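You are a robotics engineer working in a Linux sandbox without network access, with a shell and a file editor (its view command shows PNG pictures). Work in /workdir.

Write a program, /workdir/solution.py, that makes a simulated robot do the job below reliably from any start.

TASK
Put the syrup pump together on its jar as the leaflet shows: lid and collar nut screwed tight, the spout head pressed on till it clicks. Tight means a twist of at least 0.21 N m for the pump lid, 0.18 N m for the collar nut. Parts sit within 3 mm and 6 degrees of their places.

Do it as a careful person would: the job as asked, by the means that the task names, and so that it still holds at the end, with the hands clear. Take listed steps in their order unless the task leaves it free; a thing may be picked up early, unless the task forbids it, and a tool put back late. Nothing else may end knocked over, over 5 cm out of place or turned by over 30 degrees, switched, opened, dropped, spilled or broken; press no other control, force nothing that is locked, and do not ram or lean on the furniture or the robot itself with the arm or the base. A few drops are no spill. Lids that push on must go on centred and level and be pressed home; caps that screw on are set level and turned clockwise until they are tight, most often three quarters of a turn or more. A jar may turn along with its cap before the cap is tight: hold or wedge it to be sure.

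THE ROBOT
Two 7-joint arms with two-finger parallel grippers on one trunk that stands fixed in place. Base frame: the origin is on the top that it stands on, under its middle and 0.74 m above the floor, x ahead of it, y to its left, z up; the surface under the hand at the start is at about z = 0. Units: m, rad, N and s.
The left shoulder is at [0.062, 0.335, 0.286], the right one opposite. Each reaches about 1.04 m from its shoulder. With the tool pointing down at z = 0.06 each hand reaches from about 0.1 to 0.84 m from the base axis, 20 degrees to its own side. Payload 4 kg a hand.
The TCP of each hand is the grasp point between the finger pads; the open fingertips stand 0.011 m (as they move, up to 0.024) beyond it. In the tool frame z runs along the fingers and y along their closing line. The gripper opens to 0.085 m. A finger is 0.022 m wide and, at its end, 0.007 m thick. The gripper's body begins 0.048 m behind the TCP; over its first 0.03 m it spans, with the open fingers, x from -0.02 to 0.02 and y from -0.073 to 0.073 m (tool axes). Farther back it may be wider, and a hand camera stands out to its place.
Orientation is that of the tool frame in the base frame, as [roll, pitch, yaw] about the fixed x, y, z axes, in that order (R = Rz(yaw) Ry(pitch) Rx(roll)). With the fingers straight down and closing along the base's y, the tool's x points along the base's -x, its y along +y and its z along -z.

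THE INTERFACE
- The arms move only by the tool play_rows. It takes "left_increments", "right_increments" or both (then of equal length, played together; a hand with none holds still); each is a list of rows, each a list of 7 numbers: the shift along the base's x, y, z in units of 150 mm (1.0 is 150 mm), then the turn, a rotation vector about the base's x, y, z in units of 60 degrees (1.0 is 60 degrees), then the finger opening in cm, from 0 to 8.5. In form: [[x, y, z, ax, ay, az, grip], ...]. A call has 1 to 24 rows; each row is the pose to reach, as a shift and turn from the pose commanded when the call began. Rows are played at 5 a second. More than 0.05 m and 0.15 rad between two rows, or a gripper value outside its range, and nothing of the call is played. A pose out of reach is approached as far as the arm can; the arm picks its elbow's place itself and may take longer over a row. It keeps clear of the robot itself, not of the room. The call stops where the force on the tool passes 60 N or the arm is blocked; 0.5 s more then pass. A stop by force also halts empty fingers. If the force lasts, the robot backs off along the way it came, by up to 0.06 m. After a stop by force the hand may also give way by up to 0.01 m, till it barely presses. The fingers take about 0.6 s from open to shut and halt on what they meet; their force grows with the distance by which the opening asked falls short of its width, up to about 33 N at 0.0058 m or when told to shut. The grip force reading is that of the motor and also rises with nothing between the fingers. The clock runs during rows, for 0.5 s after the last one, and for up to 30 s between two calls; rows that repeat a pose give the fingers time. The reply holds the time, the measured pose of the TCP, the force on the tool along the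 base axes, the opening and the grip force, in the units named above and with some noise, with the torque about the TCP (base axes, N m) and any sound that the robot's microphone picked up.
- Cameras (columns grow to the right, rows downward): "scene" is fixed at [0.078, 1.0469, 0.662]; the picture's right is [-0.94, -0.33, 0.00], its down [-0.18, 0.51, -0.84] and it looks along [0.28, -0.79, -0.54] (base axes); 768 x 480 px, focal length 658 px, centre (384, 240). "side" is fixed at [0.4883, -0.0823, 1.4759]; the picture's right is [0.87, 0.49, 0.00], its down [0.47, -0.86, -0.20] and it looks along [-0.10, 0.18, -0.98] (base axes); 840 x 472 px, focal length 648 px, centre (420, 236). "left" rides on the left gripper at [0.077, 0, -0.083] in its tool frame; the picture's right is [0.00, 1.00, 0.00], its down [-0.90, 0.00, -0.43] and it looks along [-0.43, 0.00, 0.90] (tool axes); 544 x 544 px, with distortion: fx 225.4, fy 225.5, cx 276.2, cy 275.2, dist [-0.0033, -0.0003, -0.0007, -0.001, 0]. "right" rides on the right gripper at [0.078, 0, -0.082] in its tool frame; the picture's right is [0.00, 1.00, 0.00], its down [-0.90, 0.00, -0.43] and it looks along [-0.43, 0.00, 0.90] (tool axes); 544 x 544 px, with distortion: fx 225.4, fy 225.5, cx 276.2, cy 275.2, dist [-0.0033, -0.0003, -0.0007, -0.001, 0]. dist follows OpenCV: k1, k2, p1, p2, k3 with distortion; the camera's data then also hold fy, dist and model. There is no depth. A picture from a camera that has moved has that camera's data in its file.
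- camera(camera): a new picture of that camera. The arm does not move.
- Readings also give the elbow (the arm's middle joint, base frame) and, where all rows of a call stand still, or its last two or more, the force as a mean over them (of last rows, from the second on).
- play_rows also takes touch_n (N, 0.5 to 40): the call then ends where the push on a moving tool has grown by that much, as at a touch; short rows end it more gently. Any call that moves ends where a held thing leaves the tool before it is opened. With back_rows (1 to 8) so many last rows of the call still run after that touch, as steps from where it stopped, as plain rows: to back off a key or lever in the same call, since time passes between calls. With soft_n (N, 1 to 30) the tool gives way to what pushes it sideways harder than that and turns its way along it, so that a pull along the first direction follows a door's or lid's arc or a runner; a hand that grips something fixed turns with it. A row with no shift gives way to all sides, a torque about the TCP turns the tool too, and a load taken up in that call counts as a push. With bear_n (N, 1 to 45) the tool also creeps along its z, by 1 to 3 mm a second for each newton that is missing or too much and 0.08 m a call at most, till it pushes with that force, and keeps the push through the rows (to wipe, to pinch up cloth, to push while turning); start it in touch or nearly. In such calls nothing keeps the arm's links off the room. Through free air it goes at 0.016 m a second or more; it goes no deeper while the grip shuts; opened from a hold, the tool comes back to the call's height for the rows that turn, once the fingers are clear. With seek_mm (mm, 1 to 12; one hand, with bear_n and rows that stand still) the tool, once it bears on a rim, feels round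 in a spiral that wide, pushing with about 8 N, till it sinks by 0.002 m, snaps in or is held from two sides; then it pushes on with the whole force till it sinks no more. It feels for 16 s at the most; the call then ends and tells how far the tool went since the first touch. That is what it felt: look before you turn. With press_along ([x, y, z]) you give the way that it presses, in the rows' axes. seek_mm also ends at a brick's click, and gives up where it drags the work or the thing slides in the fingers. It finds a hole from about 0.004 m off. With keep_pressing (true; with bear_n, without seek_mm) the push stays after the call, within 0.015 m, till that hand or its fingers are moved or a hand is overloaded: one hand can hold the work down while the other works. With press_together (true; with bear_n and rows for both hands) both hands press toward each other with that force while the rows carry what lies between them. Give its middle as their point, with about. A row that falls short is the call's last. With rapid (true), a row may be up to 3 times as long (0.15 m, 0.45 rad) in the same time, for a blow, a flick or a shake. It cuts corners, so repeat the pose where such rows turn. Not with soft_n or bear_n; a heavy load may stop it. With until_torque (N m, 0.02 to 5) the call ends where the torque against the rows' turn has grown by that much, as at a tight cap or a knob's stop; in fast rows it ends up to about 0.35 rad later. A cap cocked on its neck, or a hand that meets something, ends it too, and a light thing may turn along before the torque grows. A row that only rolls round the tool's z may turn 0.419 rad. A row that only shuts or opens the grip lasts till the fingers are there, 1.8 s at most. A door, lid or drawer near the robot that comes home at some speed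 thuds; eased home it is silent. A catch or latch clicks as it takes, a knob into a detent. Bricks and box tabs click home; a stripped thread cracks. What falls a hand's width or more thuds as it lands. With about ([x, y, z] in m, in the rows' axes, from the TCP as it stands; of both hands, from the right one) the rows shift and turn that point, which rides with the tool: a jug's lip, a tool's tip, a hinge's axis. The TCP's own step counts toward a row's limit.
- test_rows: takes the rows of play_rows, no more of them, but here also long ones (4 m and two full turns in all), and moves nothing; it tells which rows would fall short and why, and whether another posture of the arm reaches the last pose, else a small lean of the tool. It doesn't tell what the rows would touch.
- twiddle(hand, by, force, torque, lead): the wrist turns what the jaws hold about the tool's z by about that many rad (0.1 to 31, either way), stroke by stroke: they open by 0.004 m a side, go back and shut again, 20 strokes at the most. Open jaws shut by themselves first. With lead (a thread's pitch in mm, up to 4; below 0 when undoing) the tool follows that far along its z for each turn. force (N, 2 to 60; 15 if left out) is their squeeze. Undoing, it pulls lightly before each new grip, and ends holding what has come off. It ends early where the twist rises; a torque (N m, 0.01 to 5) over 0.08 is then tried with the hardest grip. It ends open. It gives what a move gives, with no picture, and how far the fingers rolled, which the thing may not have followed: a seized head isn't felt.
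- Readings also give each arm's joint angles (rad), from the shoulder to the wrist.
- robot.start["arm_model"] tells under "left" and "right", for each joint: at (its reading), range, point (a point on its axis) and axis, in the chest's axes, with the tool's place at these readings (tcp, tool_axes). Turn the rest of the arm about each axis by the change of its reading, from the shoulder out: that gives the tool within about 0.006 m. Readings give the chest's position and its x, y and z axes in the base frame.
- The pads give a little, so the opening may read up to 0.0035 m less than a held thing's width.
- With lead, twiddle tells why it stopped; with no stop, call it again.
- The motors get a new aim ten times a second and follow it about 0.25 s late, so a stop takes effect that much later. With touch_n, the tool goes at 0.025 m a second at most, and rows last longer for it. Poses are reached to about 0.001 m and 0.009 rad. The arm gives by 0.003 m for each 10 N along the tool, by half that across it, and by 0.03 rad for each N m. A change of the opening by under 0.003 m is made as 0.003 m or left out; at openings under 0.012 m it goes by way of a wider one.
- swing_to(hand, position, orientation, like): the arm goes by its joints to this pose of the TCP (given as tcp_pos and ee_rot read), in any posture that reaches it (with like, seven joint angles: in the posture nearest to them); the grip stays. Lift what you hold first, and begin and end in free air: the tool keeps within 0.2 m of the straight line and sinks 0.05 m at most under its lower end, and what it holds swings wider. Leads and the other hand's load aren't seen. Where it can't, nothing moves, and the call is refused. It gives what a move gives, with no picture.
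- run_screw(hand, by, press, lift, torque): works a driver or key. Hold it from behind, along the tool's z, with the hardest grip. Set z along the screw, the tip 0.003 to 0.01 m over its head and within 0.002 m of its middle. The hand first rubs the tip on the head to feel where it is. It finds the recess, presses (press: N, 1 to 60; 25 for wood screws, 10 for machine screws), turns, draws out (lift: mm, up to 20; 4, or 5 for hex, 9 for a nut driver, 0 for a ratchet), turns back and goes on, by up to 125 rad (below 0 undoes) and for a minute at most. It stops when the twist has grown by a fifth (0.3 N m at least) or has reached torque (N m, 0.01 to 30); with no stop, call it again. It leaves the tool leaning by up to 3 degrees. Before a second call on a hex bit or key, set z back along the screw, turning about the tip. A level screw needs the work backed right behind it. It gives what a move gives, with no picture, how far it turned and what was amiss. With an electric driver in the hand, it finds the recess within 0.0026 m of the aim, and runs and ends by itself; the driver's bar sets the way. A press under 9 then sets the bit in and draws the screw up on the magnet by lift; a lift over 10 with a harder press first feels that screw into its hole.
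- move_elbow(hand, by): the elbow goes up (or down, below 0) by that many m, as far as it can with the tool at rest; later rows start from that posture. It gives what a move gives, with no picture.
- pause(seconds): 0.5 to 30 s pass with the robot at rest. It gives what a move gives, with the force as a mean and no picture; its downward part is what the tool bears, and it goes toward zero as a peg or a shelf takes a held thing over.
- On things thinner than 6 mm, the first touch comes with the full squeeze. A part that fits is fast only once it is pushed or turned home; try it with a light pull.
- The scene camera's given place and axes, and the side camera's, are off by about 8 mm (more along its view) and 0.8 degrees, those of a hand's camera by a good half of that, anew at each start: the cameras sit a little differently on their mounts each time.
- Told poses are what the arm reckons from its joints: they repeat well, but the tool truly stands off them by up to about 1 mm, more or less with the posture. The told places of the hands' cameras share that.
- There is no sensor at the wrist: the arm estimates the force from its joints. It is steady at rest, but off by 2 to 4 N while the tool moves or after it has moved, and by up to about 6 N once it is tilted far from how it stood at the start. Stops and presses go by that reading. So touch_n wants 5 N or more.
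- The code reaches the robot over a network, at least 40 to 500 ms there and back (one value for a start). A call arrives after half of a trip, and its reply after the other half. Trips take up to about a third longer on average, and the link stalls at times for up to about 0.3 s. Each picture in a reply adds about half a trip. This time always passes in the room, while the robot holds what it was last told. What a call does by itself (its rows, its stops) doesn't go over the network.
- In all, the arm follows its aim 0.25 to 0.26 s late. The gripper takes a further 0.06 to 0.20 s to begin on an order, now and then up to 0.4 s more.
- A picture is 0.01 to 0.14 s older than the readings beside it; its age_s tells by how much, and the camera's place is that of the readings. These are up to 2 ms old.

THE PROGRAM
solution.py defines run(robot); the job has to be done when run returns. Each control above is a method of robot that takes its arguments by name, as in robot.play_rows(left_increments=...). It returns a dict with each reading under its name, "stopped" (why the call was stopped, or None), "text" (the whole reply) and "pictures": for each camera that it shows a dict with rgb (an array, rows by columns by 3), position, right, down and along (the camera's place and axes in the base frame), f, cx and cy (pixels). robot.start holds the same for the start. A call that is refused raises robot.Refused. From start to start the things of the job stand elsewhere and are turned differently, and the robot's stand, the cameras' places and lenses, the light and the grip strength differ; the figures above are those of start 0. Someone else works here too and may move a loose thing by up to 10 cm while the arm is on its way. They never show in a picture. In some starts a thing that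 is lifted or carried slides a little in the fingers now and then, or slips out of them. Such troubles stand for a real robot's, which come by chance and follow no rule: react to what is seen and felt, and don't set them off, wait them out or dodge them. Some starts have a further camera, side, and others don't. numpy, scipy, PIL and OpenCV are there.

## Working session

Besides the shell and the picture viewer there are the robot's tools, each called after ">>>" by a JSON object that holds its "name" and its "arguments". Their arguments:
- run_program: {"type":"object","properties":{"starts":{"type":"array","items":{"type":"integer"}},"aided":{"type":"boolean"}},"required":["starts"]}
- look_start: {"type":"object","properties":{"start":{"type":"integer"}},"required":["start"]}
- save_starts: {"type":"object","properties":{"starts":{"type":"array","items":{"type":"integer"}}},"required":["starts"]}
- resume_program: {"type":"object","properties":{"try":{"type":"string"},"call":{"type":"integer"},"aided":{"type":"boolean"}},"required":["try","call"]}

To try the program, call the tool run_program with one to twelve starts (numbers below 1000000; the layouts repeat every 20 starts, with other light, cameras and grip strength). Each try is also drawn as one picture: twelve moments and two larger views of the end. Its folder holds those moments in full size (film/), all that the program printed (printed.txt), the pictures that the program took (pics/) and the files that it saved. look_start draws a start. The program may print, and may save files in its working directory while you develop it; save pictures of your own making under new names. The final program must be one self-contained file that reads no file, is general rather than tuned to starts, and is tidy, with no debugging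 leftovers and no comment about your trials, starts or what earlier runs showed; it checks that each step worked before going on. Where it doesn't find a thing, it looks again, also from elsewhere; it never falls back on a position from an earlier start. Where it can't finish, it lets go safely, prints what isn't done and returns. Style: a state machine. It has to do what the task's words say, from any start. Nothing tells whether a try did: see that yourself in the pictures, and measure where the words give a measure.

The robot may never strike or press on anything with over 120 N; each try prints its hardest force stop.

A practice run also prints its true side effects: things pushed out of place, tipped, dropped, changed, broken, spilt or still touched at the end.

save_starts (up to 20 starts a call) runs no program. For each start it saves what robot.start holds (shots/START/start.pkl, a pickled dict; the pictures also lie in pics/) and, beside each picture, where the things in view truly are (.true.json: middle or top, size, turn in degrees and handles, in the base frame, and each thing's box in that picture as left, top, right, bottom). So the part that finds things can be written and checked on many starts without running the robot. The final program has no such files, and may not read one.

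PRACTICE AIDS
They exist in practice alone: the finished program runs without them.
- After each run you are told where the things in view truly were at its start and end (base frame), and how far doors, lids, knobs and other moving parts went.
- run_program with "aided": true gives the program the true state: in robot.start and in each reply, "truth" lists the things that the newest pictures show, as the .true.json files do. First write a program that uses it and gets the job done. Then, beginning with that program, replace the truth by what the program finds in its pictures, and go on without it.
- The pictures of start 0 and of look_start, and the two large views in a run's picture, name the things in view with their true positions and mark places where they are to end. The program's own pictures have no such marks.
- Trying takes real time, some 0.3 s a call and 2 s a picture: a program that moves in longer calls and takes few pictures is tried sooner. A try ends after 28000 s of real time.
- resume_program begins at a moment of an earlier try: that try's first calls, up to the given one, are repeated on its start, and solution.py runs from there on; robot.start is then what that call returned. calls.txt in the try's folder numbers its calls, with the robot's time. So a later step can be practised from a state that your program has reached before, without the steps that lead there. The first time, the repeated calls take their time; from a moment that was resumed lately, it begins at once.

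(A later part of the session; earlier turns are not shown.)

```bash
cd /workdir && cat src/70_holds.py src/30_arm.py
```

```text
# ----------------------------------------------------------------------------
# Choosing how to take a part and where to put it. A hold is a pose of the tool in the part's frame;
# its spin is the turn about the part's axis that makes no difference to a round part.
# ----------------------------------------------------------------------------

PLAY, AWKWARD = 0.010, 6.0
BACK_OFF = shift(z=-0.05)
SPINS = np.arange(24) * np.pi / 12
LEVEL_SPINS = np.add.outer((0, np.pi), 0.15 * np.arange(-3, 4)).ravel()
TILTS = np.arange(-11, 13) * np.pi / 12
# Where on the pads the part's axis is pinched: how far in from the tips, how far aside, and what that costs.
PAD_SPOTS = [(0.011, 0, 0), (0.008, 0, 0.1), (0.005, 0, 0.3), (0.008, 0.005, 0.4), (0.008, -0.005, 0.4),
             (0.0045, 0.0055, 0.9), (0.0045, -0.0055, 0.9)]

Hold = namedtuple("Hold", "cost pose width spin")
Plan = namedtuple("Plan", "cost part arm hold target final")


def slant_of(tools):
    """How far the fingers point from straight down, and more where the camera hangs under them."""
    return np.arccos(np.clip(-tools[..., 2, 2], -1, 1)) + 0.4 * np.maximum(0, -tools[..., 2, 0])


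def key_of(array):
    return tuple(array.round(4).ravel())


class Chooser:
    """Weighs holds, arms and places against each other."""

    def __init__(self, planner):
        self.planner, self.world, self.arms = planner, planner.world, planner.rig.arms
        self.shunned, self.staged = [], set()

    def holds(self, part, grips, tilts=TILTS):
        """The holds by which the hand can take the part as it lies, the cheapest first."""
        pose, clearance, holds = self.world.poses[part], self.planner.hand_clearance, []
        for rank, grip in enumerate(grips):
            width, upward = grip.width, (pose @ grip.frame)[2, :3]
            spins = SPINS if abs(upward[2]) > 0.9 else np.arctan2(upward[1], upward[0]) + LEVEL_SPINS
            spun = np.array([grip.frame @ turn(z=spin) @ shift(y=grip.aside) for spin in spins])
            tilted = np.array([POINT_DOWN @ turn(y=tilt) for tilt in tilts])
            on_pads = np.array([shift(aside, 0, depth - tip_depth(width)) for depth, aside, _ in PAD_SPOTS])
            poses = (spun[:, None, None] @ tilted[:, None] @ on_pads).reshape(-1, 4, 4)
            spin, _, spot = np.unravel_index(np.arange(len(poses)), (len(spins), len(tilts), len(PAD_SPOTS)))
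            tools = pose @ poses
            good = np.flatnonzero(tools[:, 2, 2] < -0.1)
            for opening, back in [(width + 0.003, 0), *[(width + PLAY, back) for back in (0, 0.012, 0.028, 0.05)]]:
                good = good[clearance(tools[good] @ shift(z=-back), opening, skip=[part] * (opening < 0.006)) > 0.0007]
            good = good[clearance(shift(z=0.02) @ tools[good], width, skip=[part]) > 0.0007]
            room = clearance(tools[good], width + PLAY, skip=[part, *self.world.stacked], top=False)
            costs = (0.4 * rank + np.array(PAD_SPOTS)[spot[good], 2] + 80 * np.maximum(0, 0.012 - room)
                     + slant_of(tools[good]) ** 2 + 4 * np.abs(tools[good, 2, 1]) * (len(spins) < len(SPINS)))
            holds += [Hold(cost, poses[i], width, 0.0 if part is SPOUT else spins[spin[i]]) for cost, i in zip(costs, good)]
        return sorted(holds, key=score_of)

    def room_to_let_go(self, part, places, hold):
        """For each pose of the part the clearance of the hand that sets it there and opens."""
        tools = places @ hold.pose
        return np.min([self.planner.hand_clearance(tools @ shift(z=-back), hold.width + wider, skip=[part])
                       for back, wider in ((0, 0), (0, PLAY), (0.03, PLAY))], axis=0)

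    def takers(self, part, holds):
        """The best few (cost, arm, hold) for each arm, no two of them turned alike."""
        distinct = list({key_of(hold.pose[:3, :3]): hold for hold in reversed(holds)}.values())
        if not distinct:
            return
        tools = self.world.poses[part] @ np.array([hold.pose for hold in distinct])
        for arm in self.arms:
            costs = (self.planner.ease(arm, tools @ BACK_OFF, tools) + [hold.cost for hold in distinct]
                     + 1.5 * length(tools[:, :3, 3] - arm.base))
            failures = np.zeros(len(tools))
            for tool in [tool for other, tool in self.shunned if other is arm]:
                offset, rotation = gap(np.tile(tool, (len(tools), 1, 1)), tools)
                failures += (length(offset) < 0.04) * (0.25 + 0.75 * np.exp(-length(rotation) ** 2 / 0.3))
            costs += np.where(failures < 1.4, 4 * failures, np.inf)
            yield from ((costs[i], arm, distinct[i]) for i in np.argsort(costs)[:12] if np.isfinite(costs[i]))

    def best_target(self, part, arm, hold, start, targets, rise):
        """The cost and pose of the best of the targets for a part in that hold, or None."""
        tools = targets @ hold.pose
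        good = np.flatnonzero(tools[:, 2, 2] < 0.2)
        room = self.room_to_let_go(part, targets[good], hold)
        good = good[room > 0.0007]
        if not len(good):
            return None
        tools = tools[good]
        crowd = self.planner.hand_clearance(tools, hold.width + PLAY, skip=[part, JAR, *self.world.stacked], top=False)
        costs = (self.planner.ease(arm, shift(z=rise) @ tools, tools @ BACK_OFF, tools) + slant_of(tools) ** 2 + 40 * np.maximum(0, 0.04 - crowd)
                 + 0.1 * length(gap(np.tile(start, (len(tools), 1, 1)), tools)[1]) + length(tools[:, :3, 3] - arm.base))
        return (costs.min(), targets[good[np.argmin(costs)]]) if np.isfinite(costs.min()) else None

    def transfer(self, part, holds, targets_for, rise, final):
        """The best plan to take the part by one of the holds to one of the targets for that hold, or None."""
        usable, verdicts = [], {}
        for hold in holds:
            kind = key_of(turn(z=-hold.spin) @ hold.pose)
            if kind not in verdicts:
                targets = targets_for(hold)[::5]
                targets = targets[(targets @ hold.pose)[:, 2, 2] < 0.2]
                verdicts[kind] = len(targets) and self.room_to_let_go(part, targets, hold).max() > 0.0007
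            if verdicts[kind]:
                usable.append(hold)
        plans = []
        for cost, arm, hold in self.takers(part, usable):
            best = self.best_target(part, arm, hold, self.world.poses[part] @ hold.pose, targets_for(hold), rise)
            if best:
                plans.append(Plan(cost + best[0], part, arm, hold, best[1], final))
        return min(plans, key=score_of, default=None)

    def seats(self, part):
        """The poses in which the part may be let go on the pump."""
        place = self.world.poses[JAR] @ shift(z=part.release)
        return np.array([place @ turn(z=spin) for spin in ([0.0] if part is SPOUT else SPINS)])

    def free_spots(self, part):
        """A few roomy spots on the top that both arms reach well."""
        spots = top_grid([(0.22, -0.28), (min(0.6, self.world.top[1, 0] - 0.15), 0.3)], 0.02).reshape(-1, 3)
        room = np.min([self.world.distance(spots + UP * height, [part], top=False) for height in (0.005, 0.04)], axis=0)
        merit = np.where(room > part.reach + 0.012, room - 0.1 * length(spots - (0.4, 0, 0)), -np.inf)
        for _ in range(3):
            if np.isfinite(merit.max()):
                yield spots[np.argmax(merit)]
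                merit[length(spots - spots[np.argmax(merit)]) < 0.1] = -np.inf

    def resting_places(self, part):
        """For each way to set the part down, the best first, a function that gives the poses for it in a given hold.

        Where the hand cannot set it flat, it is let go with a lean, and drops the rest of the way.
        """
        spots = np.reshape([pose_of(spot) @ turn(z=yaw) for spot in self.free_spots(part) for yaw in SPINS[::2]], (-1, 4, 4))
        for rest in [rest for rest in part.rests if rest[2, 2] > -0.7]:
            sides = [rest] if rest[2, 2] > 0.99 else [rest, rest @ turn(z=np.pi)]
            for lean in part.topple * np.array([0, 0.5, 0.75, 1]):
                attitudes = [turn(*lean * axis) @ side for side in sides for axis in heading(SPINS[::3 if lean else 24])]
                places = np.concatenate([spots @ part.resting(attitude, np.zeros(3)) for attitude in attitudes])
                yield lambda hold, places=places: places @ turn(z=-hold.spin)

    def staging(self, part):
        """A plan to set the part down in the open, from where it is easier to take; or None."""
        holds = self.holds(part, part.grips + part.odd_grips)
        return next(filter(None, (self.transfer(part, holds, places, 0.05, False) for places in self.resting_places(part))), None)

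    def to_build(self, part):
        """A plan that builds the part in; else one that moves it, or a neighbour in its way, into the open."""
        seats, steepest = self.seats(part), {SPOUT: 0.3, LID: 0.55, NUT: 0.55}.get(part, 1.7)
        plan = self.transfer(part, self.holds(part, part.grips, TILTS[np.abs(TILTS) < steepest]), lambda hold: seats,
                             self.world.pump().height + 0.03 - part.release, True)
        if plan and plan.cost > AWKWARD and part not in self.staged:
            staging = self.staging(part)
            plan = staging if staging and staging.cost < plan.cost - 2.5 else plan
        centre = transform(self.world.poses[part], part.centre)
        gaps = {other: length(transform(pose, other.cloud) - centre).min() for other, pose in self.world.poses.items()
                if other in STEPS and other not in (part, *self.world.stacked)}
        for other in [part, *sorted((other for other in gaps if gaps[other] < 0.09), key=gaps.get)]:
            plan = plan or self.staging(other)
        if plan and not plan.final:
            self.staged.add(plan.part)
        return plan

    def to_drive(self, part):
        """A plan to take a part that sits on the pump from straight above, to screw or press it home; or None."""
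        seat = self.world.poses[JAR] @ shift(z=part.seat)
        holds = [hold for hold in self.holds(part, [grip for grip in part.grips if grip.width == part.grips[0].width], [0.0])
                 if length(hold.pose[:2, 3]) < 0.001 and self.room_to_let_go(part, seat[None], hold)[0] > 0.0015]
        plans = [Plan(cost, part, arm, hold, None, True) for cost, arm, hold in self.takers(part, holds)]
        return min(plans, key=score_of, default=None)

    def to_set_down(self, plan, inside):
        """The plan changed to set the held part down in the open, or None."""
        hold = plan.hold._replace(pose=inverse(inside))
        for places in self.resting_places(plan.part):
            best = self.best_target(plan.part, plan.arm, hold, plan.arm.aim, places(hold), 0.05)
            if best:
                return plan._replace(target=best[1], final=False)
        return None


# ----------------------------------------------------------------------------
# The arms: kinematics, body and the calls that move them
# ----------------------------------------------------------------------------

FULL_OPENING = 0.085
ROW_STEP, ROW_TURN, ROWS_PER_CALL = 0.046, 0.14, 24
JOINT_STEP, JOINT_MARGIN = 0.15, 0.06
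GIVE = 0.0003  # metres that the arm yields for each newton along the tool
NO_LOAD = np.zeros((0, 4))


def tip_depth(opening):
    """How far the fingertips stand beyond the TCP; the fingers swing on an arc."""
    return np.sqrt(0.0571 ** 2 - (opening / 2 - 0.0051) ** 2) - 0.0327


def hand_spheres(opening):
    """Rows of x, y, z and radius, in the tool frame, that cover the gripper, its cameras and the box on its back."""
    tip, half = tip_depth(opening), opening / 2
    central = [(0, 0, -0.100, 0.042), (0, 0, -0.140, 0.046), (0.085, 0, -0.093, 0.028), (0.055, 0, -0.112, 0.022),
               (0, 0, -0.062, 0.014)]
    paired = [(0.060, 0.026, -0.168, 0.028), (-0.043, 0.009, -0.096, 0.021), (-0.043, 0.009, -0.115, 0.021),
              (0, 0.054, -0.085, 0.021), (0, half + 0.022, tip - 0.060, 0.018),
              (0, half + 0.0075, tip - 0.014, 0.0075), (0, 0.020, -0.073, 0.025), (0, half + 0.0075, tip - 0.028, 0.0075),
              *[(x, half + 0.013, tip - 0.048, 0.012) for x in (-0.005, 0.005)],
              *[(x, half + 0.0035, tip - back, 0.0035) for x in (-0.0075, 0.0075) for back in (0.0035, 0.013, 0.023, 0.034)],
              (0, half + 0.0035, tip - 0.0035, 0.0035)]
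    return np.array(central + [(x, side * y, z, radius) for x, y, z, radius in paired for side in (1, -1)])


class Arm:
    """One arm: its model, its last readings and the pose that it was last told."""

    # Spheres along the links: from joint, to joint, share of the way, radius.
    LINKS = np.array([(1, 3, 0.4, 0.055), (1, 3, 0.6, 0.055), (1, 3, 0.8, 0.06), (1, 3, 1.0, 0.07),
                      (3, 5, 0.25, 0.055), (3, 5, 0.5, 0.05), (3, 5, 0.75, 0.05), (3, 5, 1.0, 0.06),
                      (5, 6, 0.4, 0.052), (5, 6, 0.75, 0.048)])
    HAND = np.array([(0, 0.03, -0.015, 0.036), (0, -0.03, -0.015, 0.036), (0, 0.04, -0.07, 0.045), (0, -0.04, -0.07, 0.045),
                     (-0.01, 0, -0.12, 0.056), (0.08, 0, -0.095, 0.034), (0.055, 0, -0.168, 0.05)])

    def __init__(self, name, start):
        model = start["arm_model"][name]
        chest = pose_of(start["chest position"], np.transpose(start["chest axes"]))
        self.name = name
        self.rest = np.array(model["at"])
        self.low, self.high = np.transpose(model["range"])
        self.points = transform(chest, model["point"])
        self.axes = unit(np.array(model["axis"]) @ chest[:3, :3].T)
        self.cross = np.cross(self.axes[:, None], -np.eye(3))
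        self.tool = chest @ pose_of(model["tcp"], Rotation.from_matrix(np.transpose(model["tool_axes"])).as_matrix())
        self.base = self.points[0] * (1, 1, 0)
        self.read(start)
        self.aim, self.aim_readings, self.order = self.pose, 1, FULL_OPENING
        self.load = NO_LOAD

    def read(self, reply):
        axes = Rotation.from_euler("xyz", reply[self.name + "_ee_rot"]).as_matrix()
        self.pose = pose_of(reply[self.name + "_tcp_pos"], axes)
        self.joints = np.array(reply[self.name + "_joint angles"])
        self.opening = reply[self.name + "_gripper_width"]
        self.force = np.array(reply.get(self.name + "_mean force", reply[self.name + "_ft_force"]))
        self.torque = np.array(reply[self.name + "_ft_torque"])

    def forward(self, joints):
        """For rows of joint angles: the tool poses, and each joint's point and axis."""
        count = len(joints)
        rotation, origin = np.tile(np.eye(3), (count, 1, 1)), np.zeros((count, 3))
        points, axes = np.empty((count, 7, 3)), np.empty((count, 7, 3))
        for i, cross in enumerate(self.cross):
            points[:, i], axes[:, i] = rotation @ self.points[i] + origin, rotation @ self.axes[i]
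            angle = (joints[:, i] - self.rest[i])[:, None, None]
            rotation = rotation @ (np.eye(3) + np.sin(angle) * cross + (1 - np.cos(angle)) * (cross @ cross))
            origin = points[:, i] - rotation @ self.points[i]
        poses = np.tile(np.eye(4), (count, 1, 1))
        poses[:, :3, :3], poses[:, :3, 3] = rotation @ self.tool[:3, :3], rotation @ self.tool[:3, 3] + origin
        return poses, points, axes

    def solve(self, joints, goals, rounds=8):
        """Go to the goals by the least joint motion, as the arm does; gives joints and whether they got there."""
        for _ in range(rounds):
            poses, points, axes = self.forward(joints)
            error = np.hstack(gap(poses, goals))
            jacobian = np.concatenate([np.cross(axes, poses[:, None, :3, 3] - points), axes], axis=2)
            normal = np.swapaxes(jacobian, 1, 2) @ jacobian + 2e-5 * np.eye(6)
            step = (jacobian @ np.linalg.solve(normal, error[..., None]))[..., 0]
            joints = joints + step / np.maximum(1, np.abs(step).max(axis=1, keepdims=True) / 0.3)
        return joints, (np.abs(error).max(axis=1) < 0.003) & (self.slack(joints) > JOINT_MARGIN)

    def slack(self, joints):
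        """How far each posture is from a joint's end or from a stretched elbow."""
        return np.minimum(np.minimum(joints - self.low, self.high - joints).min(axis=-1), joints[..., 3] - 0.2)

    def postures(self, goals, swivels=(0.0,)):
        """Elbow-up postures for each goal, by swivel and wrist flip: (goals, kinds, 7), and which are good."""
        straight, points, axes = (item[0] for item in self.forward(np.zeros((1, 7))))
        sense = np.sign(axes[:, 2])
        upper, fore, hand = np.diff([points[1, 2], points[3, 2], points[5, 2], straight[2, 3]])
        shape = (len(goals), 2 * len(swivels))
        goals = np.repeat(goals, shape[1], axis=0)
        swivel = np.tile(np.repeat(swivels, 2), shape[0])
        flip = np.tile([1, -1], len(goals) // 2)

        wrist = goals[:, :3, 3] - hand * goals[:, :3, 2] - self.base - UP * points[1, 2]
        bend = np.arccos(np.clip((length(wrist) ** 2 - upper ** 2 - fore ** 2) / (2 * upper * fore), -0.9, 0.99))
        radius = length(wrist[:, :2])
        aside = np.arcsin(np.clip(fore * np.sin(bend) * np.sin(swivel) / radius, -0.95, 0.95))
        joints = np.zeros((len(goals), 7))
        joints[:, 0] = sense[0] * wrap(np.arctan2(wrist[:, 1], wrist[:, 0]) - aside)
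        joints[:, 1] = (np.arctan2(radius * np.cos(aside), wrist[:, 2])
                        - np.arctan2(fore * np.sin(bend) * np.cos(swivel), upper + fore * np.cos(bend)))
        joints[:, 2], joints[:, 3] = sense[2] * swivel, bend

        poses, _, axes = self.forward(joints)
        basis = np.stack([np.cross(axes[:, 5], poses[:, :3, 2]), axes[:, 5], poses[:, :3, 2]], axis=2)
        rest = np.swapaxes(basis, 1, 2) @ goals[:, :3, :3] @ np.swapaxes(poses[:, :3, :3], 1, 2) @ basis
        joints[:, 4] = sense[4] * np.arctan2(flip * rest[:, 1, 2], flip * rest[:, 0, 2])
        joints[:, 5] = flip * np.arccos(np.clip(rest[:, 2, 2], -1, 1))
        joints[:, 6] = sense[6] * np.arctan2(flip * rest[:, 2, 1], -flip * rest[:, 2, 0])
        joints, good = self.solve(joints, goals)
        return joints.reshape(*shape, 7), good.reshape(shape)

    def link_spheres(self, points):
        first, second = self.LINKS[:, 0].astype(int), self.LINKS[:, 1].astype(int)
        return points[:, first] + self.LINKS[:, 2:3] * (points[:, second] - points[:, first]), self.LINKS[:, 3]

    def outline(self, joints):
        """Centres, for each posture, and radii of a few spheres that cover the whole arm; the last seven are the hand."""
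        poses, points, _ = self.forward(joints)
        centres, radii = self.link_spheres(points)
        shoulder = np.stack([points[:, 1], 0.8 * points[:, 1] + 0.2 * points[:, 3]], axis=1)
        return (np.concatenate([shoulder, centres, transform_all(poses, self.HAND[:, :3])], axis=1),
                np.r_[0.072, 0.058, radii, self.HAND[:, 3]])


class Rig:
    """The robot's controls, in terms of poses."""

    def __init__(self, robot):
        self.robot = robot
        self.arms = [Arm(name, robot.start) for name in ("left", "right")]

    def other(self, arm):
        return self.arms[arm is self.arms[0]]

    def call(self, control, **arguments):
        try:
            reply = getattr(self.robot, control)(**arguments)
        except self.robot.Refused as refusal:
            raise Setback(f"{control} was refused: {refusal}") from refusal
        if "left_tcp_pos" in reply:
            for arm in self.arms:
                arm.read(reply)
        return reply

    def special(self, control, arm, **arguments):
        """Use a control that steers the hand by itself."""
        reply = self.call(control, hand=arm.name, **arguments)
        arm.aim, arm.aim_readings = arm.pose, 0
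        return reply

    def play(self, arm, path, **options):
        """Play rows of poses; tells whether all were played, and gives the last reply."""
        for first in range(0, len(path), ROWS_PER_CALL):
            chunk = np.asarray(path[first:first + ROWS_PER_CALL])
            offset, rotation = gap(arm.aim, chunk)
            rows = np.column_stack([offset / 0.15, rotation / (60 * DEGREE), np.full(len(chunk), 100 * arm.order)])
            reply = self.call("play_rows", **{arm.name + "_increments": rows.tolist()}, **options)
            whole = not reply["stopped"] and not any(words in reply["text"] for words in ("out of reach", "would meet"))
            self.track_aim(arm, chunk[-1], whole, options)
            if not whole:
                break
        return whole, reply

    @staticmethod
    def track_aim(arm, told, whole, options):
        """Rows count from the commanded pose: follow it, and learn it better from the readings after free moves."""
        offset, rotation = gap(arm.aim, told)
        if not whole and "touch_n" in options:
            share = gap(arm.aim, arm.pose)[0] @ offset / (offset @ offset + 1e-12)
            arm.aim, arm.aim_readings = moved(arm.aim, share * offset, share * rotation), 0
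        elif not whole:
            arm.aim, arm.aim_readings = arm.pose, 0
        elif "bear_n" in options:
            arm.aim, arm.aim_readings = moved(told, UP * (arm.pose[2, 3] - told[2, 3] - GIVE * options["bear_n"])), 0
        elif (length(offset) > 0.004 or length(rotation) > 0.1) and length(arm.force) < 7:
            arm.aim_readings += 1
            arm.aim = moved(told, *np.divide(gap(told, arm.pose), arm.aim_readings))
        else:
            arm.aim = told

    def glide(self, arm, *goals, step=ROW_STEP, **options):
        """Move in straight lines through the goals."""
        path = []
        for start, goal in zip([arm.aim, *goals], goals):
            offset, rotation = gap(start, goal)
            path.extend(between(start, goal, 1 + int(max(length(offset) / step, length(rotation) / ROW_TURN))))
        return self.play(arm, path, **options)

    @staticmethod
    def insist(outcome):
        """Raise a setback unless the move went all the way."""
        whole, reply = outcome
        if not whole:
            raise Setback("a move ended early: " + (reply["stopped"] or "out of reach"))

    def stay(self, arm, rows=1, **options):
        return self.play(arm, [arm.aim] * rows, **options)[1]

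    def set_fingers(self, arm, opening):
        arm.order = float(np.clip(opening, 0, FULL_OPENING))
        self.stay(arm, 2)

    def picture(self, arm):
        self.stay(arm)
        return self.call("camera", camera=arm.name)["pictures"][arm.name]
```

```bash
cd /workdir && cat src/40_planner.py; cat dev/vis.py; cat dev/ed.py; cat dev/wrap.py dev/common.py dev/drop.py; cat dev/log.sh
```

```text
# ----------------------------------------------------------------------------
# Planning: postures and ways that keep clear of everything known
# ----------------------------------------------------------------------------

SWIVELS = (0.0, 0.6, -0.6, 1.1, -1.1)
TRAVEL_MARGIN, CARRY_HEIGHT, CLIMB = 0.025, 0.06, 1.5
RISES = np.arange(18) * 0.015
EXITS = np.vstack([np.outer((0, 0.05, 0.1, 0.16, 0.22, 0.3, 0.4), UP),
                   *[0.11 * heading(np.arange(6) * np.pi / 3) + UP * rise for rise in (0.02, 0.14, 0.28)]])


class NoWay(Setback):
    """No clear way was found; nothing has moved."""


def as_rows(start, path, postures):
    """Thin a finely sampled path out to rows as long as the robot allows, and as slow as keeps the elbow where foreseen."""
    offset, rotation = gap(np.concatenate([start[None], path[:-1]]), path)
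    swiftest = np.abs(np.diff(postures, axis=0)).max(axis=1)
    effort = np.cumsum(np.max([length(offset) / ROW_STEP, length(rotation) / ROW_TURN, swiftest / JOINT_STEP], axis=0))
    count = int(effort[-1]) + 1
    rows = []
    for mark in np.arange(1, count + 1) * effort[-1] / count:
        i = min(np.searchsorted(effort, mark), len(path) - 1)
        before, spent = (path[i - 1], effort[i - 1]) if i else (start, 0.0)
        share = (mark - spent) / max(effort[i] - spent, 1e-9)
        rows.append(moved(before, share * offset[i], share * rotation[i]))
    return rows


def spaces_between(centres, radii, others, other_radii):
    """For a stack of sets of spheres: how far each sphere is from the nearest of the other spheres."""
    return (length(centres[:, :, None] - others[:, None]) - radii[:, None] - other_radii).min(axis=2)


class Planner:
    """Chooses postures and ways, and has the rig follow them."""

    def __init__(self, rig, world):
        self.rig, self.world = rig, world

    def hand_room(self, poses, opening, load=NO_LOAD, **among):
        """For each tool pose the distance of each sphere of hand and load from the things in the room."""
        spheres = np.vstack([hand_spheres(opening), load])
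        return self.world.distance(transform_all(poses, spheres[:, :3]), **among) - spheres[:, 3]

    def hand_clearance(self, poses, opening, load=NO_LOAD, **among):
        return self.hand_room(poses, opening, load, **among).min(axis=1)

    def arm_clearance(self, arm, joints, alone=False):
        """Least distance of the links from the room, and of links and hand from the robot, for each posture.

        With alone, the other arm is taken to be away but for its shoulder.
        """
        centres, radii = arm.outline(joints)
        other = self.rig.other(arm)
        others, other_radii = other.outline(other.joints[None])
        count = 1 if alone else len(other_radii)
        return np.hstack([self.world.distance(centres[:, 2:-7]) - radii[2:-7],
                          spaces_between(centres[:, 9:], radii[9:], centres[:, :4], radii[:4]),
                          spaces_between(centres[:, 2:], radii[2:], others[:, :count], other_radii[:count])]).min(axis=1)

    def strain(self, arm, joints, alone=False):
        """How awkward each posture is; infinite where it would touch something."""
        room = self.arm_clearance(arm, joints, alone)
        elbow = arm.forward(joints)[1][:, 3, 2]
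        cost = (2 * np.maximum(0, 0.45 - arm.slack(joints)) + 15 * np.maximum(0, 0.06 - room)
                + 3 * np.maximum(0, 0.35 - np.abs(joints[:, 5])) + 0.3 * (joints[:, 5] < 0)
                + 2 * np.maximum(0, 0.55 - elbow) + 0.1 * np.abs(joints[:, 2]))
        return np.where(room > (0.022 if alone else 0.012), cost, np.inf)

    def ease(self, arm, *stations):
        """For stacks of poses passed in turn: the strain of the best posture for each, with the other arm away."""
        joints, good = arm.postures(stations[0], SWIVELS[:3])
        kinds = good.shape[1]
        cost = np.full(good.size, np.inf)
        index = np.flatnonzero(good)
        joints, worst = joints.reshape(-1, 7)[index], np.zeros(len(index))
        for station in stations if len(index) else ():
            joints, good = arm.solve(joints, station[index // kinds], 5)
            worst = np.maximum(worst, np.where(good, self.strain(arm, joints, alone=True), np.inf))
        cost[index] = worst
        trespass = np.maximum(0, 0.42 - length((stations[-1][:, :3, 3] - self.rig.other(arm).base)[:, :2]))
        return cost.reshape(-1, kinds).min(axis=1) + 8 * trespass

    def follow(self, arm, joints, paths):
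        """Predict the postures along equally long paths: (paths, poses, 7), and which paths can be followed."""
        track, good = [], np.ones(len(paths), bool)
        for i in range(paths.shape[1]):
            before = joints
            joints, reached = arm.solve(joints, paths[:, i], 3)
            good &= reached | (arm.slack(joints) > arm.slack(before) - 0.002) & (i < 8)
            good &= np.abs(joints - before).max(axis=1) < 0.6
            track.append(joints)
        return np.stack(track, axis=1), good

    def clear_test(self, arm, goal):
        """A test for poses on the way to the goal: hand and load keep their margin, or near the ends what room they have there."""
        opening, ends = max(arm.opening, arm.order), np.array([arm.aim, goal])
        at_ends = np.minimum(self.hand_room(ends, opening, arm.load), 0.01) - 0.002

        def clear(stack):
            poses = stack.reshape(-1, 4, 4)
            away = np.maximum(0, length(poses[:, None, :3, 3] - ends[:, :3, 3]) - 0.04)
            needed = np.minimum(TRAVEL_MARGIN, (at_ends + 0.15 * away[..., None]).min(axis=1))
            return (self.hand_room(poses, opening, arm.load) >= needed).all(axis=1).reshape(stack.shape[:-2])
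        return clear

    def low_ways(self, arm, goal):
        """Short ways of 40 poses that rise only where they must, so that a load that slips has not far to fall."""
        clear, spheres = self.clear_test(arm, goal), np.vstack([hand_spheres(arm.opening), arm.load])
        offset, rotation = gap(arm.aim, goal)
        share, ways = np.linspace(0, 1, 30), []
        for bow in (0, 0.3, -0.3, 0.6, -0.6) if length(offset[:2]) > 0.05 else ():
            for extra in (0, -2 * np.pi * np.sign(rotation[2])):
                poses = np.array([moved(moved(arm.aim, done * offset + bow * np.sin(np.pi * done) * np.cross(UP, offset),
                                              done * rotation), 0, done * extra * UP) for done in share])
                poses[:, 2, 3] += CARRY_HEIGHT - (transform_all(poses, spheres[:, :3])[..., 2] - spheres[:, 3]).min(axis=1)
                blocked = ~clear(np.array([shift(z=rise) for rise in RISES])[:, None] @ poses)
                heights = poses[:, 2, 3] + np.max(blocked * (RISES[:, None] + RISES[1]), axis=0)
                heights[[0, -1]] = np.maximum(heights[[0, -1]], (arm.aim[2, 3], goal[2, 3]))
                poses[:, 2, 3] = np.max(heights - CLIMB * length(poses[:, None, :2, 3] - poses[:, :2, 3]), axis=1)
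                path = np.concatenate([between(arm.aim, poses[0], 6), poses[1:], between(poses[-1], goal, 5)])
                steps = gap(path[:-1], path[1:])
                if clear(path).all():
                    ways.append((path[1:, 2, 3] @ np.maximum(length(steps[0]) / ROW_STEP, length(steps[1]) / ROW_TURN), path))
        return [(path[None], None) for _, path in sorted(ways, key=score_of)]

    @staticmethod
    def exits(arm, pose, postures, clear):
        """Clear straight lines from a pose into free air: their poses, the postures at their ends, and their cost."""
        lines = np.array([between(pose, shift(*offset) @ pose, 5) for offset in EXITS])
        free = clear(lines).all(axis=1)
        for line_, offset in zip(lines[free], EXITS[free]):
            joints, good = arm.solve(postures, np.tile(line_[-1], (len(postures), 1, 1)))
            if good.any() or not offset.any():
                yield line_, joints[good] if good.any() else joints, length(offset) + 3 * length(offset[:2])

    def ways(self, arm, goal, headroom):
        """Clear ways out, across and in to the goal: 40 poses and 30 postures across for each.

        Short ones that keep the headroom over the pump come first, since someone may have moved it.
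        """
        ends, good = arm.postures(goal[None], SWIVELS)
        direct, reached = arm.solve(arm.joints[None], goal[None], 15)
        ends = np.vstack([ends[good], direct[reached]])
        if not len(ends):
            return
        clear = self.clear_test(arm, goal)
        floor = 0 if headroom is None else self.world.pump().height + headroom
        spheres = np.vstack([hand_spheres(arm.opening), arm.load])
        outs, ins = list(self.exits(arm, arm.aim, arm.joints[None], clear)), list(self.exits(arm, goal, ends, clear))

        def cost(pair):
            lowest = [(transform(line_[-1], spheres[:, :3])[:, 2] - spheres[:, 3]).min() for line_, _, _ in pair]
            return sum(item[2] for item in pair) + 5 * np.maximum(0, floor - np.array(lowest)).sum()

        for (out, begin, _), (in_, over, _) in sorted(((a, b) for a in outs for b in ins), key=cost):
            across = begin + np.linspace(0, 1, 31)[1:, None] * (over - begin)[:, None]
            poses = arm.forward(across.reshape(-1, 7))[0].reshape(-1, 30, 4, 4)
            poses[:, -1] = in_[-1]
            good = clear(poses[:, 2::5]).all(axis=1)
            if good.any():
                good[good] = clear(poses[good]).all(axis=1)
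            if good.any():
                yield np.array([[*out, *middle, *in_[-2::-1], goal] for middle in poses[good]]), across[good]

    def best_way(self, arm, goal, then, swinging, bearable=np.inf):
        """The poses of a way that the arm can follow and go on from, and its postures; or None."""
        onward = [pose for start, end in zip([goal, *then], then) for pose in between(start, end, 3)]
        allowed = min(0.012, self.arm_clearance(arm, arm.joints[None])[0] - 0.002)
        headroom = 0.08 if swinging else 0.015 if length(gap(arm.aim, goal)[0][:2]) > 0.1 else None
        low = self.low_ways(arm, goal) if len(arm.load) and not swinging else []
        for paths, across in chain(low, islice(self.ways(arm, goal, headroom), 16)):
            paths = np.array([[*path, *onward] for path in paths])
            if swinging:
                track, good = self.follow(arm, across[:, -1], paths[:, 35:])
                track = np.concatenate([across, track], axis=1)
            else:
                track, good = self.follow(arm, np.tile(arm.joints, (len(paths), 1)), paths)
            strain = self.strain(arm, track[:, -1])
            good &= strain < bearable
            for i in np.argsort(strain + 0.1 * np.abs(np.diff(track, axis=1)).max(axis=2).sum(axis=1)):
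                if good[i] and self.arm_clearance(arm, track[i]).min() > allowed:
                    return paths[i, :40], across[i] if swinging else np.vstack([arm.joints, track[i, :40]])
        return None

    def raise_elbow(self, arm):
        """Least-motion moves let the elbow drift sideways; bring it back up where that is clear, and tell if so."""
        joints, good = arm.postures(arm.pose[None])
        best = min(joints[good], key=lambda item: np.abs(item - arm.joints)[4:].max(), default=arm.joints)
        rise = np.diff(arm.forward(np.array([arm.joints, best]))[1][:, 3, 2])[0]
        on_the_way = arm.joints + np.linspace(0.2, 1, 5)[:, None] * (best - arm.joints)
        if rise < 0.03 or np.abs(best - arm.joints).max() > 1.8 or self.arm_clearance(arm, on_the_way).min() < 0.03:
            return False
        self.rig.special("move_elbow", arm, by=float(rise - 0.004))
        return True

    def travel(self, arm, goal, then=()):
        """Take the hand to the goal through free air, in a posture that can go on to further poses."""
        postures, good = arm.postures(np.array([goal, *then][-1:]), SWIVELS)
        bearable = 1.0 + self.strain(arm, postures[good]).min(initial=np.inf)
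        way = self.best_way(arm, goal, then, False, bearable)
        if way is None and self.raise_elbow(arm):
            way = self.best_way(arm, goal, then, False, bearable)
        swing = None if way else self.best_way(arm, goal, then, True, bearable)
        if swing:
            self.swing(arm, *swing)
            return
        way = way or self.best_way(arm, goal, then, False)
        if way is None:
            raise NoWay(f"no clear way for the {arm.name} hand")
        self.rig.insist(self.rig.play(arm, as_rows(arm.aim, *way)))

    def swing(self, arm, path, postures):
        """Follow a way, and change the arm's posture while going across."""
        self.rig.insist(self.rig.glide(arm, path[4]))
        reply = self.rig.special("swing_to", arm, position=path[34, :3, 3].tolist(), like=postures[-1].tolist(),
                                 orientation=Rotation.from_matrix(path[34, :3, :3]).as_euler("xyz").tolist())
        self.rig.insist((not reply["stopped"], reply))
        self.rig.insist(self.rig.glide(arm, path[-1]))

    def park(self, arm, busy_at=()):
        """Hold the hand high by its own shoulder, out of the way of the other hand going to these poses."""
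        places = np.array([pose_of(arm.base + heading(angle) * radius + UP * 0.45) @ turn(z=angle + np.pi) @ POINT_DOWN
                           for radius in (0.25, 0.34) for angle in np.arange(-8, 9) * np.pi / 12])
        joints, good = (item[:, 0] for item in arm.postures(places))
        way = length(places[:, :3, 3] - arm.aim[:3, 3])
        cost = np.where(good, self.strain(arm, joints, alone=True), np.inf) + 0.5 * way + 0.3 * (way > 0.01)
        cost[self.hand_clearance(places, FULL_OPENING) < TRAVEL_MARGIN] = np.inf
        busy = self.rig.other(arm)
        postures = [busy.joints]
        if len(busy_at):
            reaching, good = busy.postures(np.array(busy_at))
            postures += [*reaching[good], (reaching[good][:1].sum(axis=0) + busy.joints) / (1 + good.any())]
        centres, radii = busy.outline(np.array(postures))
        spaces = spaces_between(*arm.outline(joints), centres.reshape(1, -1, 3), np.tile(radii, len(postures)))
        cost += 5 * np.maximum(0, 0.16 - spaces).sum(axis=1)
        self.try_in_turn([(arm, places[i]) for i in np.argsort(cost)[:4] if np.isfinite(cost[i])])

    def visit(self, arms, poses, costs=0.0, tidy=True):
        """Take one of the hands to one of the poses, whichever is easiest; gives that arm."""
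        costs = np.where(self.hand_clearance(poses, FULL_OPENING) > 0.02, costs, np.inf)
        options = []
        for arm in arms:
            offset, rotation = gap(np.tile(arm.aim, (len(poses), 1, 1)), poses)
            total = costs + self.ease(arm, poses) + 2 * length(offset) + 0.2 * length(rotation)
            options += [(total[i], arm, poses[i]) for i in np.flatnonzero(np.isfinite(total))]
        return self.try_in_turn([option[1:] for option in sorted(options, key=lambda option: option[0])[:4]], tidy)

    def try_in_turn(self, options, tidy=False, then=()):
        """Travel to the first (arm, pose) to which there is a way; tidy parks the other arm first."""
        for arm, pose in options:
            try:
                if tidy:
                    self.park(self.rig.other(arm), [pose])
                if length(np.array(gap(arm.aim, pose))).max() > 0.02 or len(then):
                    self.travel(arm, pose, then)
                return arm
            except NoWay:
                continue
        raise NoWay("none of the wanted poses can be reached")
"""Offline helpers: exec the sources, load logged pictures, draw overlays."""
import glob, pickle, sys, os, time
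for _f in sorted(glob.glob('/workdir/src/*.py')): exec(compile(open(_f).read(), _f, 'exec'))
exec(open('/workdir/dev/common.py').read())
sys.path.insert(0, '/workdir/dev')
from show import pics, sheet, label
np.set_printoptions(precision=2, suppress=True, linewidth=170)
RUNS = sorted(os.path.basename(d) for d in glob.glob('/workdir/runs/009_*') + glob.glob('/workdir/runs/010_*'))
def tool_of(p):
    l, c = p['last'], p['cam']
    return pose_of(l[c + '_tcp_pos'], Rotation.from_euler('xyz', l[c + '_ee_rot']).as_matrix())
def crop(view, centre, half, size=400, marks=(), text=''):
    k = size / (2 * half); c = np.array(centre, float)
    M = np.array([[k, 0, size / 2 - k * c[0]], [0, k, size / 2 - k * c[1]]])
    im = cv2.warpAffine(view.rgb, M, (size, size), flags=cv2.INTER_CUBIC)
    for px, col in marks:
        for q in px: cv2.circle(im, tuple(np.rint((np.clip(k * (q - c) + size / 2, -999, 9999)) * 16).astype(int).tolist()), 14, col, -1, cv2.LINE_AA, 4)
    return label(im, text)
def overlay(view, shapes, pose, size=400, text='', pad=1.25, screens=()):
    P, px, n = view.edges(shapes, pose, screens)
    h = view.project(transform(pose, np.vstack([x for s in shapes for x in s.hulls]))); lo, hi = np.clip(h.min(0), 0, 544), np.clip(h.max(0), 0, 544)
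    return crop(view, (lo + hi) / 2, max(8, pad * (hi - lo).max() / 2), size, [(px, (0, 255, 255))], text)
MOUNT = pickle.load(open('/workdir/dev/mount.pkl', 'rb')); _TOLD = {}
def load(run):
    P = pics(run); st = pickle.load(open(f'/workdir/runs/{run}/log.pkl', 'rb'))[0]['reply']
    for c in ('left', 'right'):
        _TOLD[run, c] = inverse(tool_of(dict(last=st, cam=c))) @ camera_pose(st['pictures'][c])
        if (run, c) not in MOUNT:
            MOUNT[run, c] = find_mount([st['pictures'][c]] + [p['pic'] for p in P if p['cam'] == c and p['last'][c + '_gripper_width'] > 0.084][:4], _TOLD[run, c])[0]
            pickle.dump(MOUNT, open('/workdir/dev/mount.pkl', 'wb'))
    for i, p in enumerate(P):
        p['run'], p['i'] = run, i; p['tool'] = camera_pose(p['pic']) @ inverse(_TOLD[run, p['cam']]); p['w'] = p['last'][p['cam'] + '_gripper_width']
        p['T'] = {t['name']: t for t in p['truth'] or []}
    return P
def view_of(p):
    v = View(p['pic'], p['tool'] @ MOUNT[p['run'], p['cam']]); v.tool = p['tool']; v.rgb = p['pic']['rgb']
    v.block(v.free, [transform(p['tool'], h) for h in gripper_hulls(p['w'])]); return v
def true_pose(p, name):
    T = truth_pose(p['T'][name])
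    if name == 'pump barrel' and T[2, 2] < 0: T = T @ shift(z=0.139) @ turn(x=np.pi)
    return T
_WOOD = {}
def full_view(p, P):
    v = view_of(p); k = p['run'], p['cam']
    if k not in _WOOD: _WOOD[k] = wood_shade([view_of(q) for q in P if q['cam'] == p['cam'] and (q['tag'].startswith('survey') or q['tag'] == '')])
    v.wood = _WOOD[k]; return v
def error(thing, T, U):
    d = (transform(T, thing.centre) - transform(U, thing.centre)) * 1000
    a = np.arccos(np.clip(T[:3, 2] @ U[:3, 2], -1, 1)) / DEGREE if thing.round or thing is SPRING else length(gap(T, U)[1]) / DEGREE
    return np.r_[d, a]

class FakeRig:
    def __init__(s, run):
        st = pickle.load(open(f'/workdir/runs/{run}/log.pkl', 'rb'))[0]['reply']
        s.robot = type('R', (), dict(start=st))(); s.arms = [Arm(n, st) for n in ('left', 'right')]
    def picture(s, arm): return s.p['pic']
    def other(s, arm): return s.arms[arm is s.arms[0]]
def eyes_for(run):
    P = load(run); rig = FakeRig(run); world = World(rig.arms); eyes = Eyes(rig, world)
    for a in rig.arms: eyes.mounts[a] = MOUNT[run, a.name]
    def shot(p):
        for a in rig.arms: a.read(p['last'])
        rig.p = p; arm = rig.arms[p['cam'] == 'right']; return arm, eyes.shoot(arm)
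    def look(p):
        arm, sh = shot(p); v = eyes.develop(arm, [sh])[0]; v.rgb = p['pic']['rgb']; return v
    for a in rig.arms: eyes.develop(a, [shot(p)[1] for p in P if p['cam'] == a.name and (p['tag'].startswith('survey') or p['tag'] == '')][:4])
    return P, eyes, look

def set_world(W, p):
    w = p['world']; W.poses = {PARTS[n]: T.copy() for n, T in w['poses'].items()}; W.stacked = {PARTS[n]: T for n, T in w['stacked'].items()}; W.top = w['top']
    if LEAFLET in W.poses and W.top is not None: W.place_wall()
def groups(P, prefix):
    out = []
    for p in P:
        if p['tag'].startswith(prefix):
            if out and out[-1][-1]['i'] == p['i'] - 1: out[-1].append(p)
            else: out.append([p])
    return out
def sub(path, old, new):
    path='/workdir/'+path; s=open(path).read(); assert s.count(old)==1, (path, old[:60], s.count(old)); open(path,'w').write(s.replace(old,new))
def block(path, start, end, new):
    path='/workdir/'+path; s=open(path).read(); a=s.index(start); b=s.index(end,a) if end else len(s); open(path,'w').write(s[:a]+new+s[b:])

# ---- development wrapper
import builtins, traceback
np.set_printoptions(precision=1, suppress=True, linewidth=200)
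STATES = 'survey search read_label choose approach grip lift set_down align insert press release screw check check_bore recover finish'.split()
MAX_SETBACKS = 4
def dev_job(robot):
    out = open('out.txt', 'w'); G = globals(); real_print = builtins.print
    def note(*a): real_print(*a, file=out, flush=True)
    def both(*a):
        note(*a)
        if not str(a[0]).startswith('   #'): real_print(*a)
    G['print'] = both; G['note'] = note
    spy = Spy(robot); job = Job(spy); job.spy = spy
    def truth(name):
        for t in spy.log[-1]['reply'].get('truth', []):
            if t['name'] == name: return truth_pose(t)
    def err(thing, T):
        U = truth(thing.name)
        if U is None or T is None: return 'no truth'
        a = np.arccos(np.clip(abs(T[:3, 2] @ U[:3, 2]) if thing is BARREL else T[:3, 2] @ U[:3, 2], -1, 1)) if thing.round or thing is SPRING else length(gap(T, U)[1])
        c = UP * 0.0695 if thing is BARREL else thing.centre
        return f'err {(transform(T, c) - transform(U, c)) * 1000} {a / DEGREE * (thing is not BALL):.1f}deg'
    job.err = err; job.truth = truth
    E = job.eyes
    def patch(obj, name, after):
        f = obj[name] if isinstance(obj, dict) else getattr(obj, name)
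        def g(*a, **k):
            r = f(*a, **k); after(r, *a, **k); return r
        obj.__setitem__(name, g) if isinstance(obj, dict) else setattr(obj, name, g)
    patch(E, 'refind', lambda r, th, *a, **k: spy.tag.startswith(('survey', 'search')) or note(f'      refind {th.name} {r[0]:.2f} {err(th, r[1])}'))
    patch(E, 'find_on_pump', lambda r, p, h, v: note(f'      on pump {p.name} {r[0]:.2f} off {(r[1][:3, 3] - UP * h) * 1000} lean {lean_of(r[1]) / DEGREE:.1f} yaw {yaw_of(r[1]) / DEGREE:.1f} {err(p, job.world.poses[JAR] @ r[1])}'))
    patch(G, 'fit_held', lambda r, p, v, i: note(f'      held {p.name} change {(transform(r, p.centre) - transform(i, p.centre)) * 1000} {length(gap(r, i)[1]) / DEGREE:.1f}deg {err(p, v.tool @ r)}'))
    patch(E, 'is_there', lambda r, th, *a: r or note(f'      NOT THERE {th.name}'))
    patch(E, 'lies_otherwise', lambda r, p, v: r and note(f'      LIES OTHERWISE {p.name} {err(p, job.world.poses[p])}'))
    patch(G, 'bore_contrast', lambda r, *a: note(f'      bore {r:.2f}'))
    def after_label(r, v, j):
        U = truth(JAR.name); note(f'      label {r if r is None else round(r / DEGREE + 90)} true {U is not None and round(yaw_of(U) / DEGREE)}')
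    patch(G, 'label_bearing', after_label)
    def after_update(r, *a, **k):
        T = {}
        for e in spy.log[-60:]:
            if e['tag'] == spy.tag: T.update({t['name']: t for t in e['reply'].get('truth', [])})
        spy.log.append(dict(n=spy.n, call='note', tag=spy.tag, args={}, reply=dict(truth=list(T.values()))))
        note('      top', (job.world.top.ravel() * 100).round(), 'walls', job.world.walls)
        for th in THINGS: note('      ', th.name, job.world.poses[th][:3, 3] * 1000 if th in job.world.poses else 'MISSING', err(th, job.world.poses.get(th)))
    patch(E, 'update', after_update)
    def after_shoot(r, arm):
        spy.log[-1]['world'] = dict(poses={t.name: T for t, T in job.world.poses.items()}, stacked={t.name: T for t, T in job.world.stacked.items()}, inside=job.inside, top=job.world.top)
    patch(E, 'shoot', after_shoot)
    patch(job, 'twist', lambda r, *a: note(f'      twist {a[0]:.2f} -> {r} total {job.turned[job.plan.part]:.2f}', spy.st(job.plan.arm)))
    patch(job, 'lower', lambda r, *a: note('      lower', spy.st(job.plan.arm), f'foot {1000 * job.foot_height():.1f}', err(job.plan.part, job.plan.arm.pose @ job.inside)))
    def wrapped(name, f):
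        def g():
            if spy.last['clock'] > 1500: raise RuntimeError('dev time limit')
            spy.tag = f'{name} {job.part.name}'; t0 = time.process_time(); note(f'#{spy.n} t={spy.last["clock"]:.0f} {spy.tag}')
            r = f(); p = job.plan
            if name == 'choose' and p: note(f'      plan {p.arm.name} {p.part.name} cost {p.cost:.2f} tilt {180 - lean_of(p.hold.pose) / DEGREE:.0f} to lean {-1 if p.target is None else lean_of(p.target) / DEGREE:.0f} w {p.hold.width:.4f} final {p.final} cpu {time.process_time() - t0:.1f}')
            if name in ('grip', 'press'): note('      ', spy.st(p.arm))
            return r
        g.__name__ = name; return g
    for name in STATES: setattr(job, name, wrapped(name, getattr(job, name)))
    return job
def run(robot):
    job = dev_job(robot)
    try: job.run()
    except Exception: print(traceback.format_exc()[-1500:])
    finally: job.spy.save()


import pickle, time
PARTS = {p.name: p for p in THINGS}
def truth_pose(t):
    part = PARTS.get(t['name']); yaw = t['yaw'] * DEGREE; tilt = t['tilt'] * DEGREE
    R = turn(z=yaw) @ turn(x=tilt) if t['name'] != 'valve ball' else np.eye(4)
    off = shift(z=-t['size'][2] / 2)
    if part is SPOUT: off = off @ shift(x=-0.032)
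    return shift(*t['centre']) @ R @ off
STD = ('clock','_tcp_pos','_ee_rot','_ft_force','_ft_torque','_gripper_width','_grip_force','_joint angles','_elbow','chest','joints allow','mean force','stops so far','taken')
class Spy:
    """Wraps the robot: logs every call."""
    def __init__(s, robot, strip=False):
        s.robot = robot; s.Refused = robot.Refused; s.start = robot.start; s.log = []; s.n = 0; s.tag = ''; s.last = robot.start
        s.truth = {t['name']: t for t in robot.start.get('truth', [])}
        s.log.append(dict(n=0, call='start', tag='', args={}, reply=robot.start))
    def __getattr__(s, name):
        f = getattr(s.robot, name)
        def g(**kw):
            s.n += 1
            try: r = f(**kw)
            except s.Refused as e:
                print('   #%d refused %s %s' % (s.n, name, e)); raise
            if 'clock' in r: s.last = r
            if name == 'camera': s.truth.update({t['name']: t for t in r.get('truth', [])})
            s.log.append(dict(n=s.n, call=name, tag=s.tag, args=kw, reply=r))
            ex = [l for l in r['text'].split('\n') if not any(k in l.split(':')[0] for k in STD)]
            if ex: print('   #%d %s: %s' % (s.n, name, ' | '.join(ex)))
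            return r
        return g
    def st(s, arm):
        l = s.last; h = arm.name
        return f"#{s.n} t={l['clock']} p={l[h+'_tcp_pos']} yaw={l[h+'_ee_rot'][2]} q7={l[h+'_joint angles'][6]} F={l[h+'_ft_force']} T={l[h+'_ft_torque']} w={l[h+'_gripper_width']} g={l[h+'_grip_force']}"
    def save(s): pickle.dump(s.log, open('log.pkl', 'wb'))


# ---- practice: let parts go on the way, to try the recovery
_plain_dev_job = dev_job
def dev_job(robot):
    job = _plain_dev_job(robot); rig = job.rig; play = rig.play
    rng = np.random.default_rng(int(robot.start['pictures']['left']['rgb'].sum()))
    weights = np.array([3, 2, 0.7, 2, 2, 3, 3, 1.5, 3]); todo = set(rng.choice(9, DROPS, replace=False, p=weights / weights.sum()))
    def dropping(arm, path, **options):
        if job.spy.tag.startswith('align') and len(arm.load) and len(path) > 4 and not options and STEPS.index(job.plan.part) in todo:
            todo.discard(STEPS.index(job.plan.part)); k = int(rng.integers(1, min(len(path), 20) - 1))
            offset, rotation = gap(arm.aim, np.asarray(path[:k + 2]))
            grips = [0] * k + [min(8.5, 100 * arm.opening + 1.2)] * 2
            rig.call('play_rows', **{arm.name + '_increments': np.column_stack([offset / 0.15, rotation / (60 * DEGREE), grips]).tolist()})
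            arm.aim, arm.aim_readings = arm.pose, 0
            reply = play(arm, [arm.aim] * 2)[1]
            note(f'      PRACTICE DROP {job.plan.part.name} row {k}/{len(path)} at {arm.pose[:3, 3] * 1000}')
            return False, dict(reply, stopped='practice drop')
        return play(arm, path, **options)
    rig.play = dropping
    return job
DROPS = 2
MAX_SETBACKS = 5
#!/bin/bash
# usage: dev/log.sh run from to  (call numbers)
awk -v a=$2 -v b=$3 '/^#[0-9]/{n=substr($1,2)+0} n>=a && n<=b' /workdir/runs/$1/out.txt | grep -v "^       [a-z]" | sed 's/; the commanded pose.*//; s/the force on the tool changed by as much as was asked/TOUCH/; s/np.float64//g' | cut -c1-${4:-190}
```

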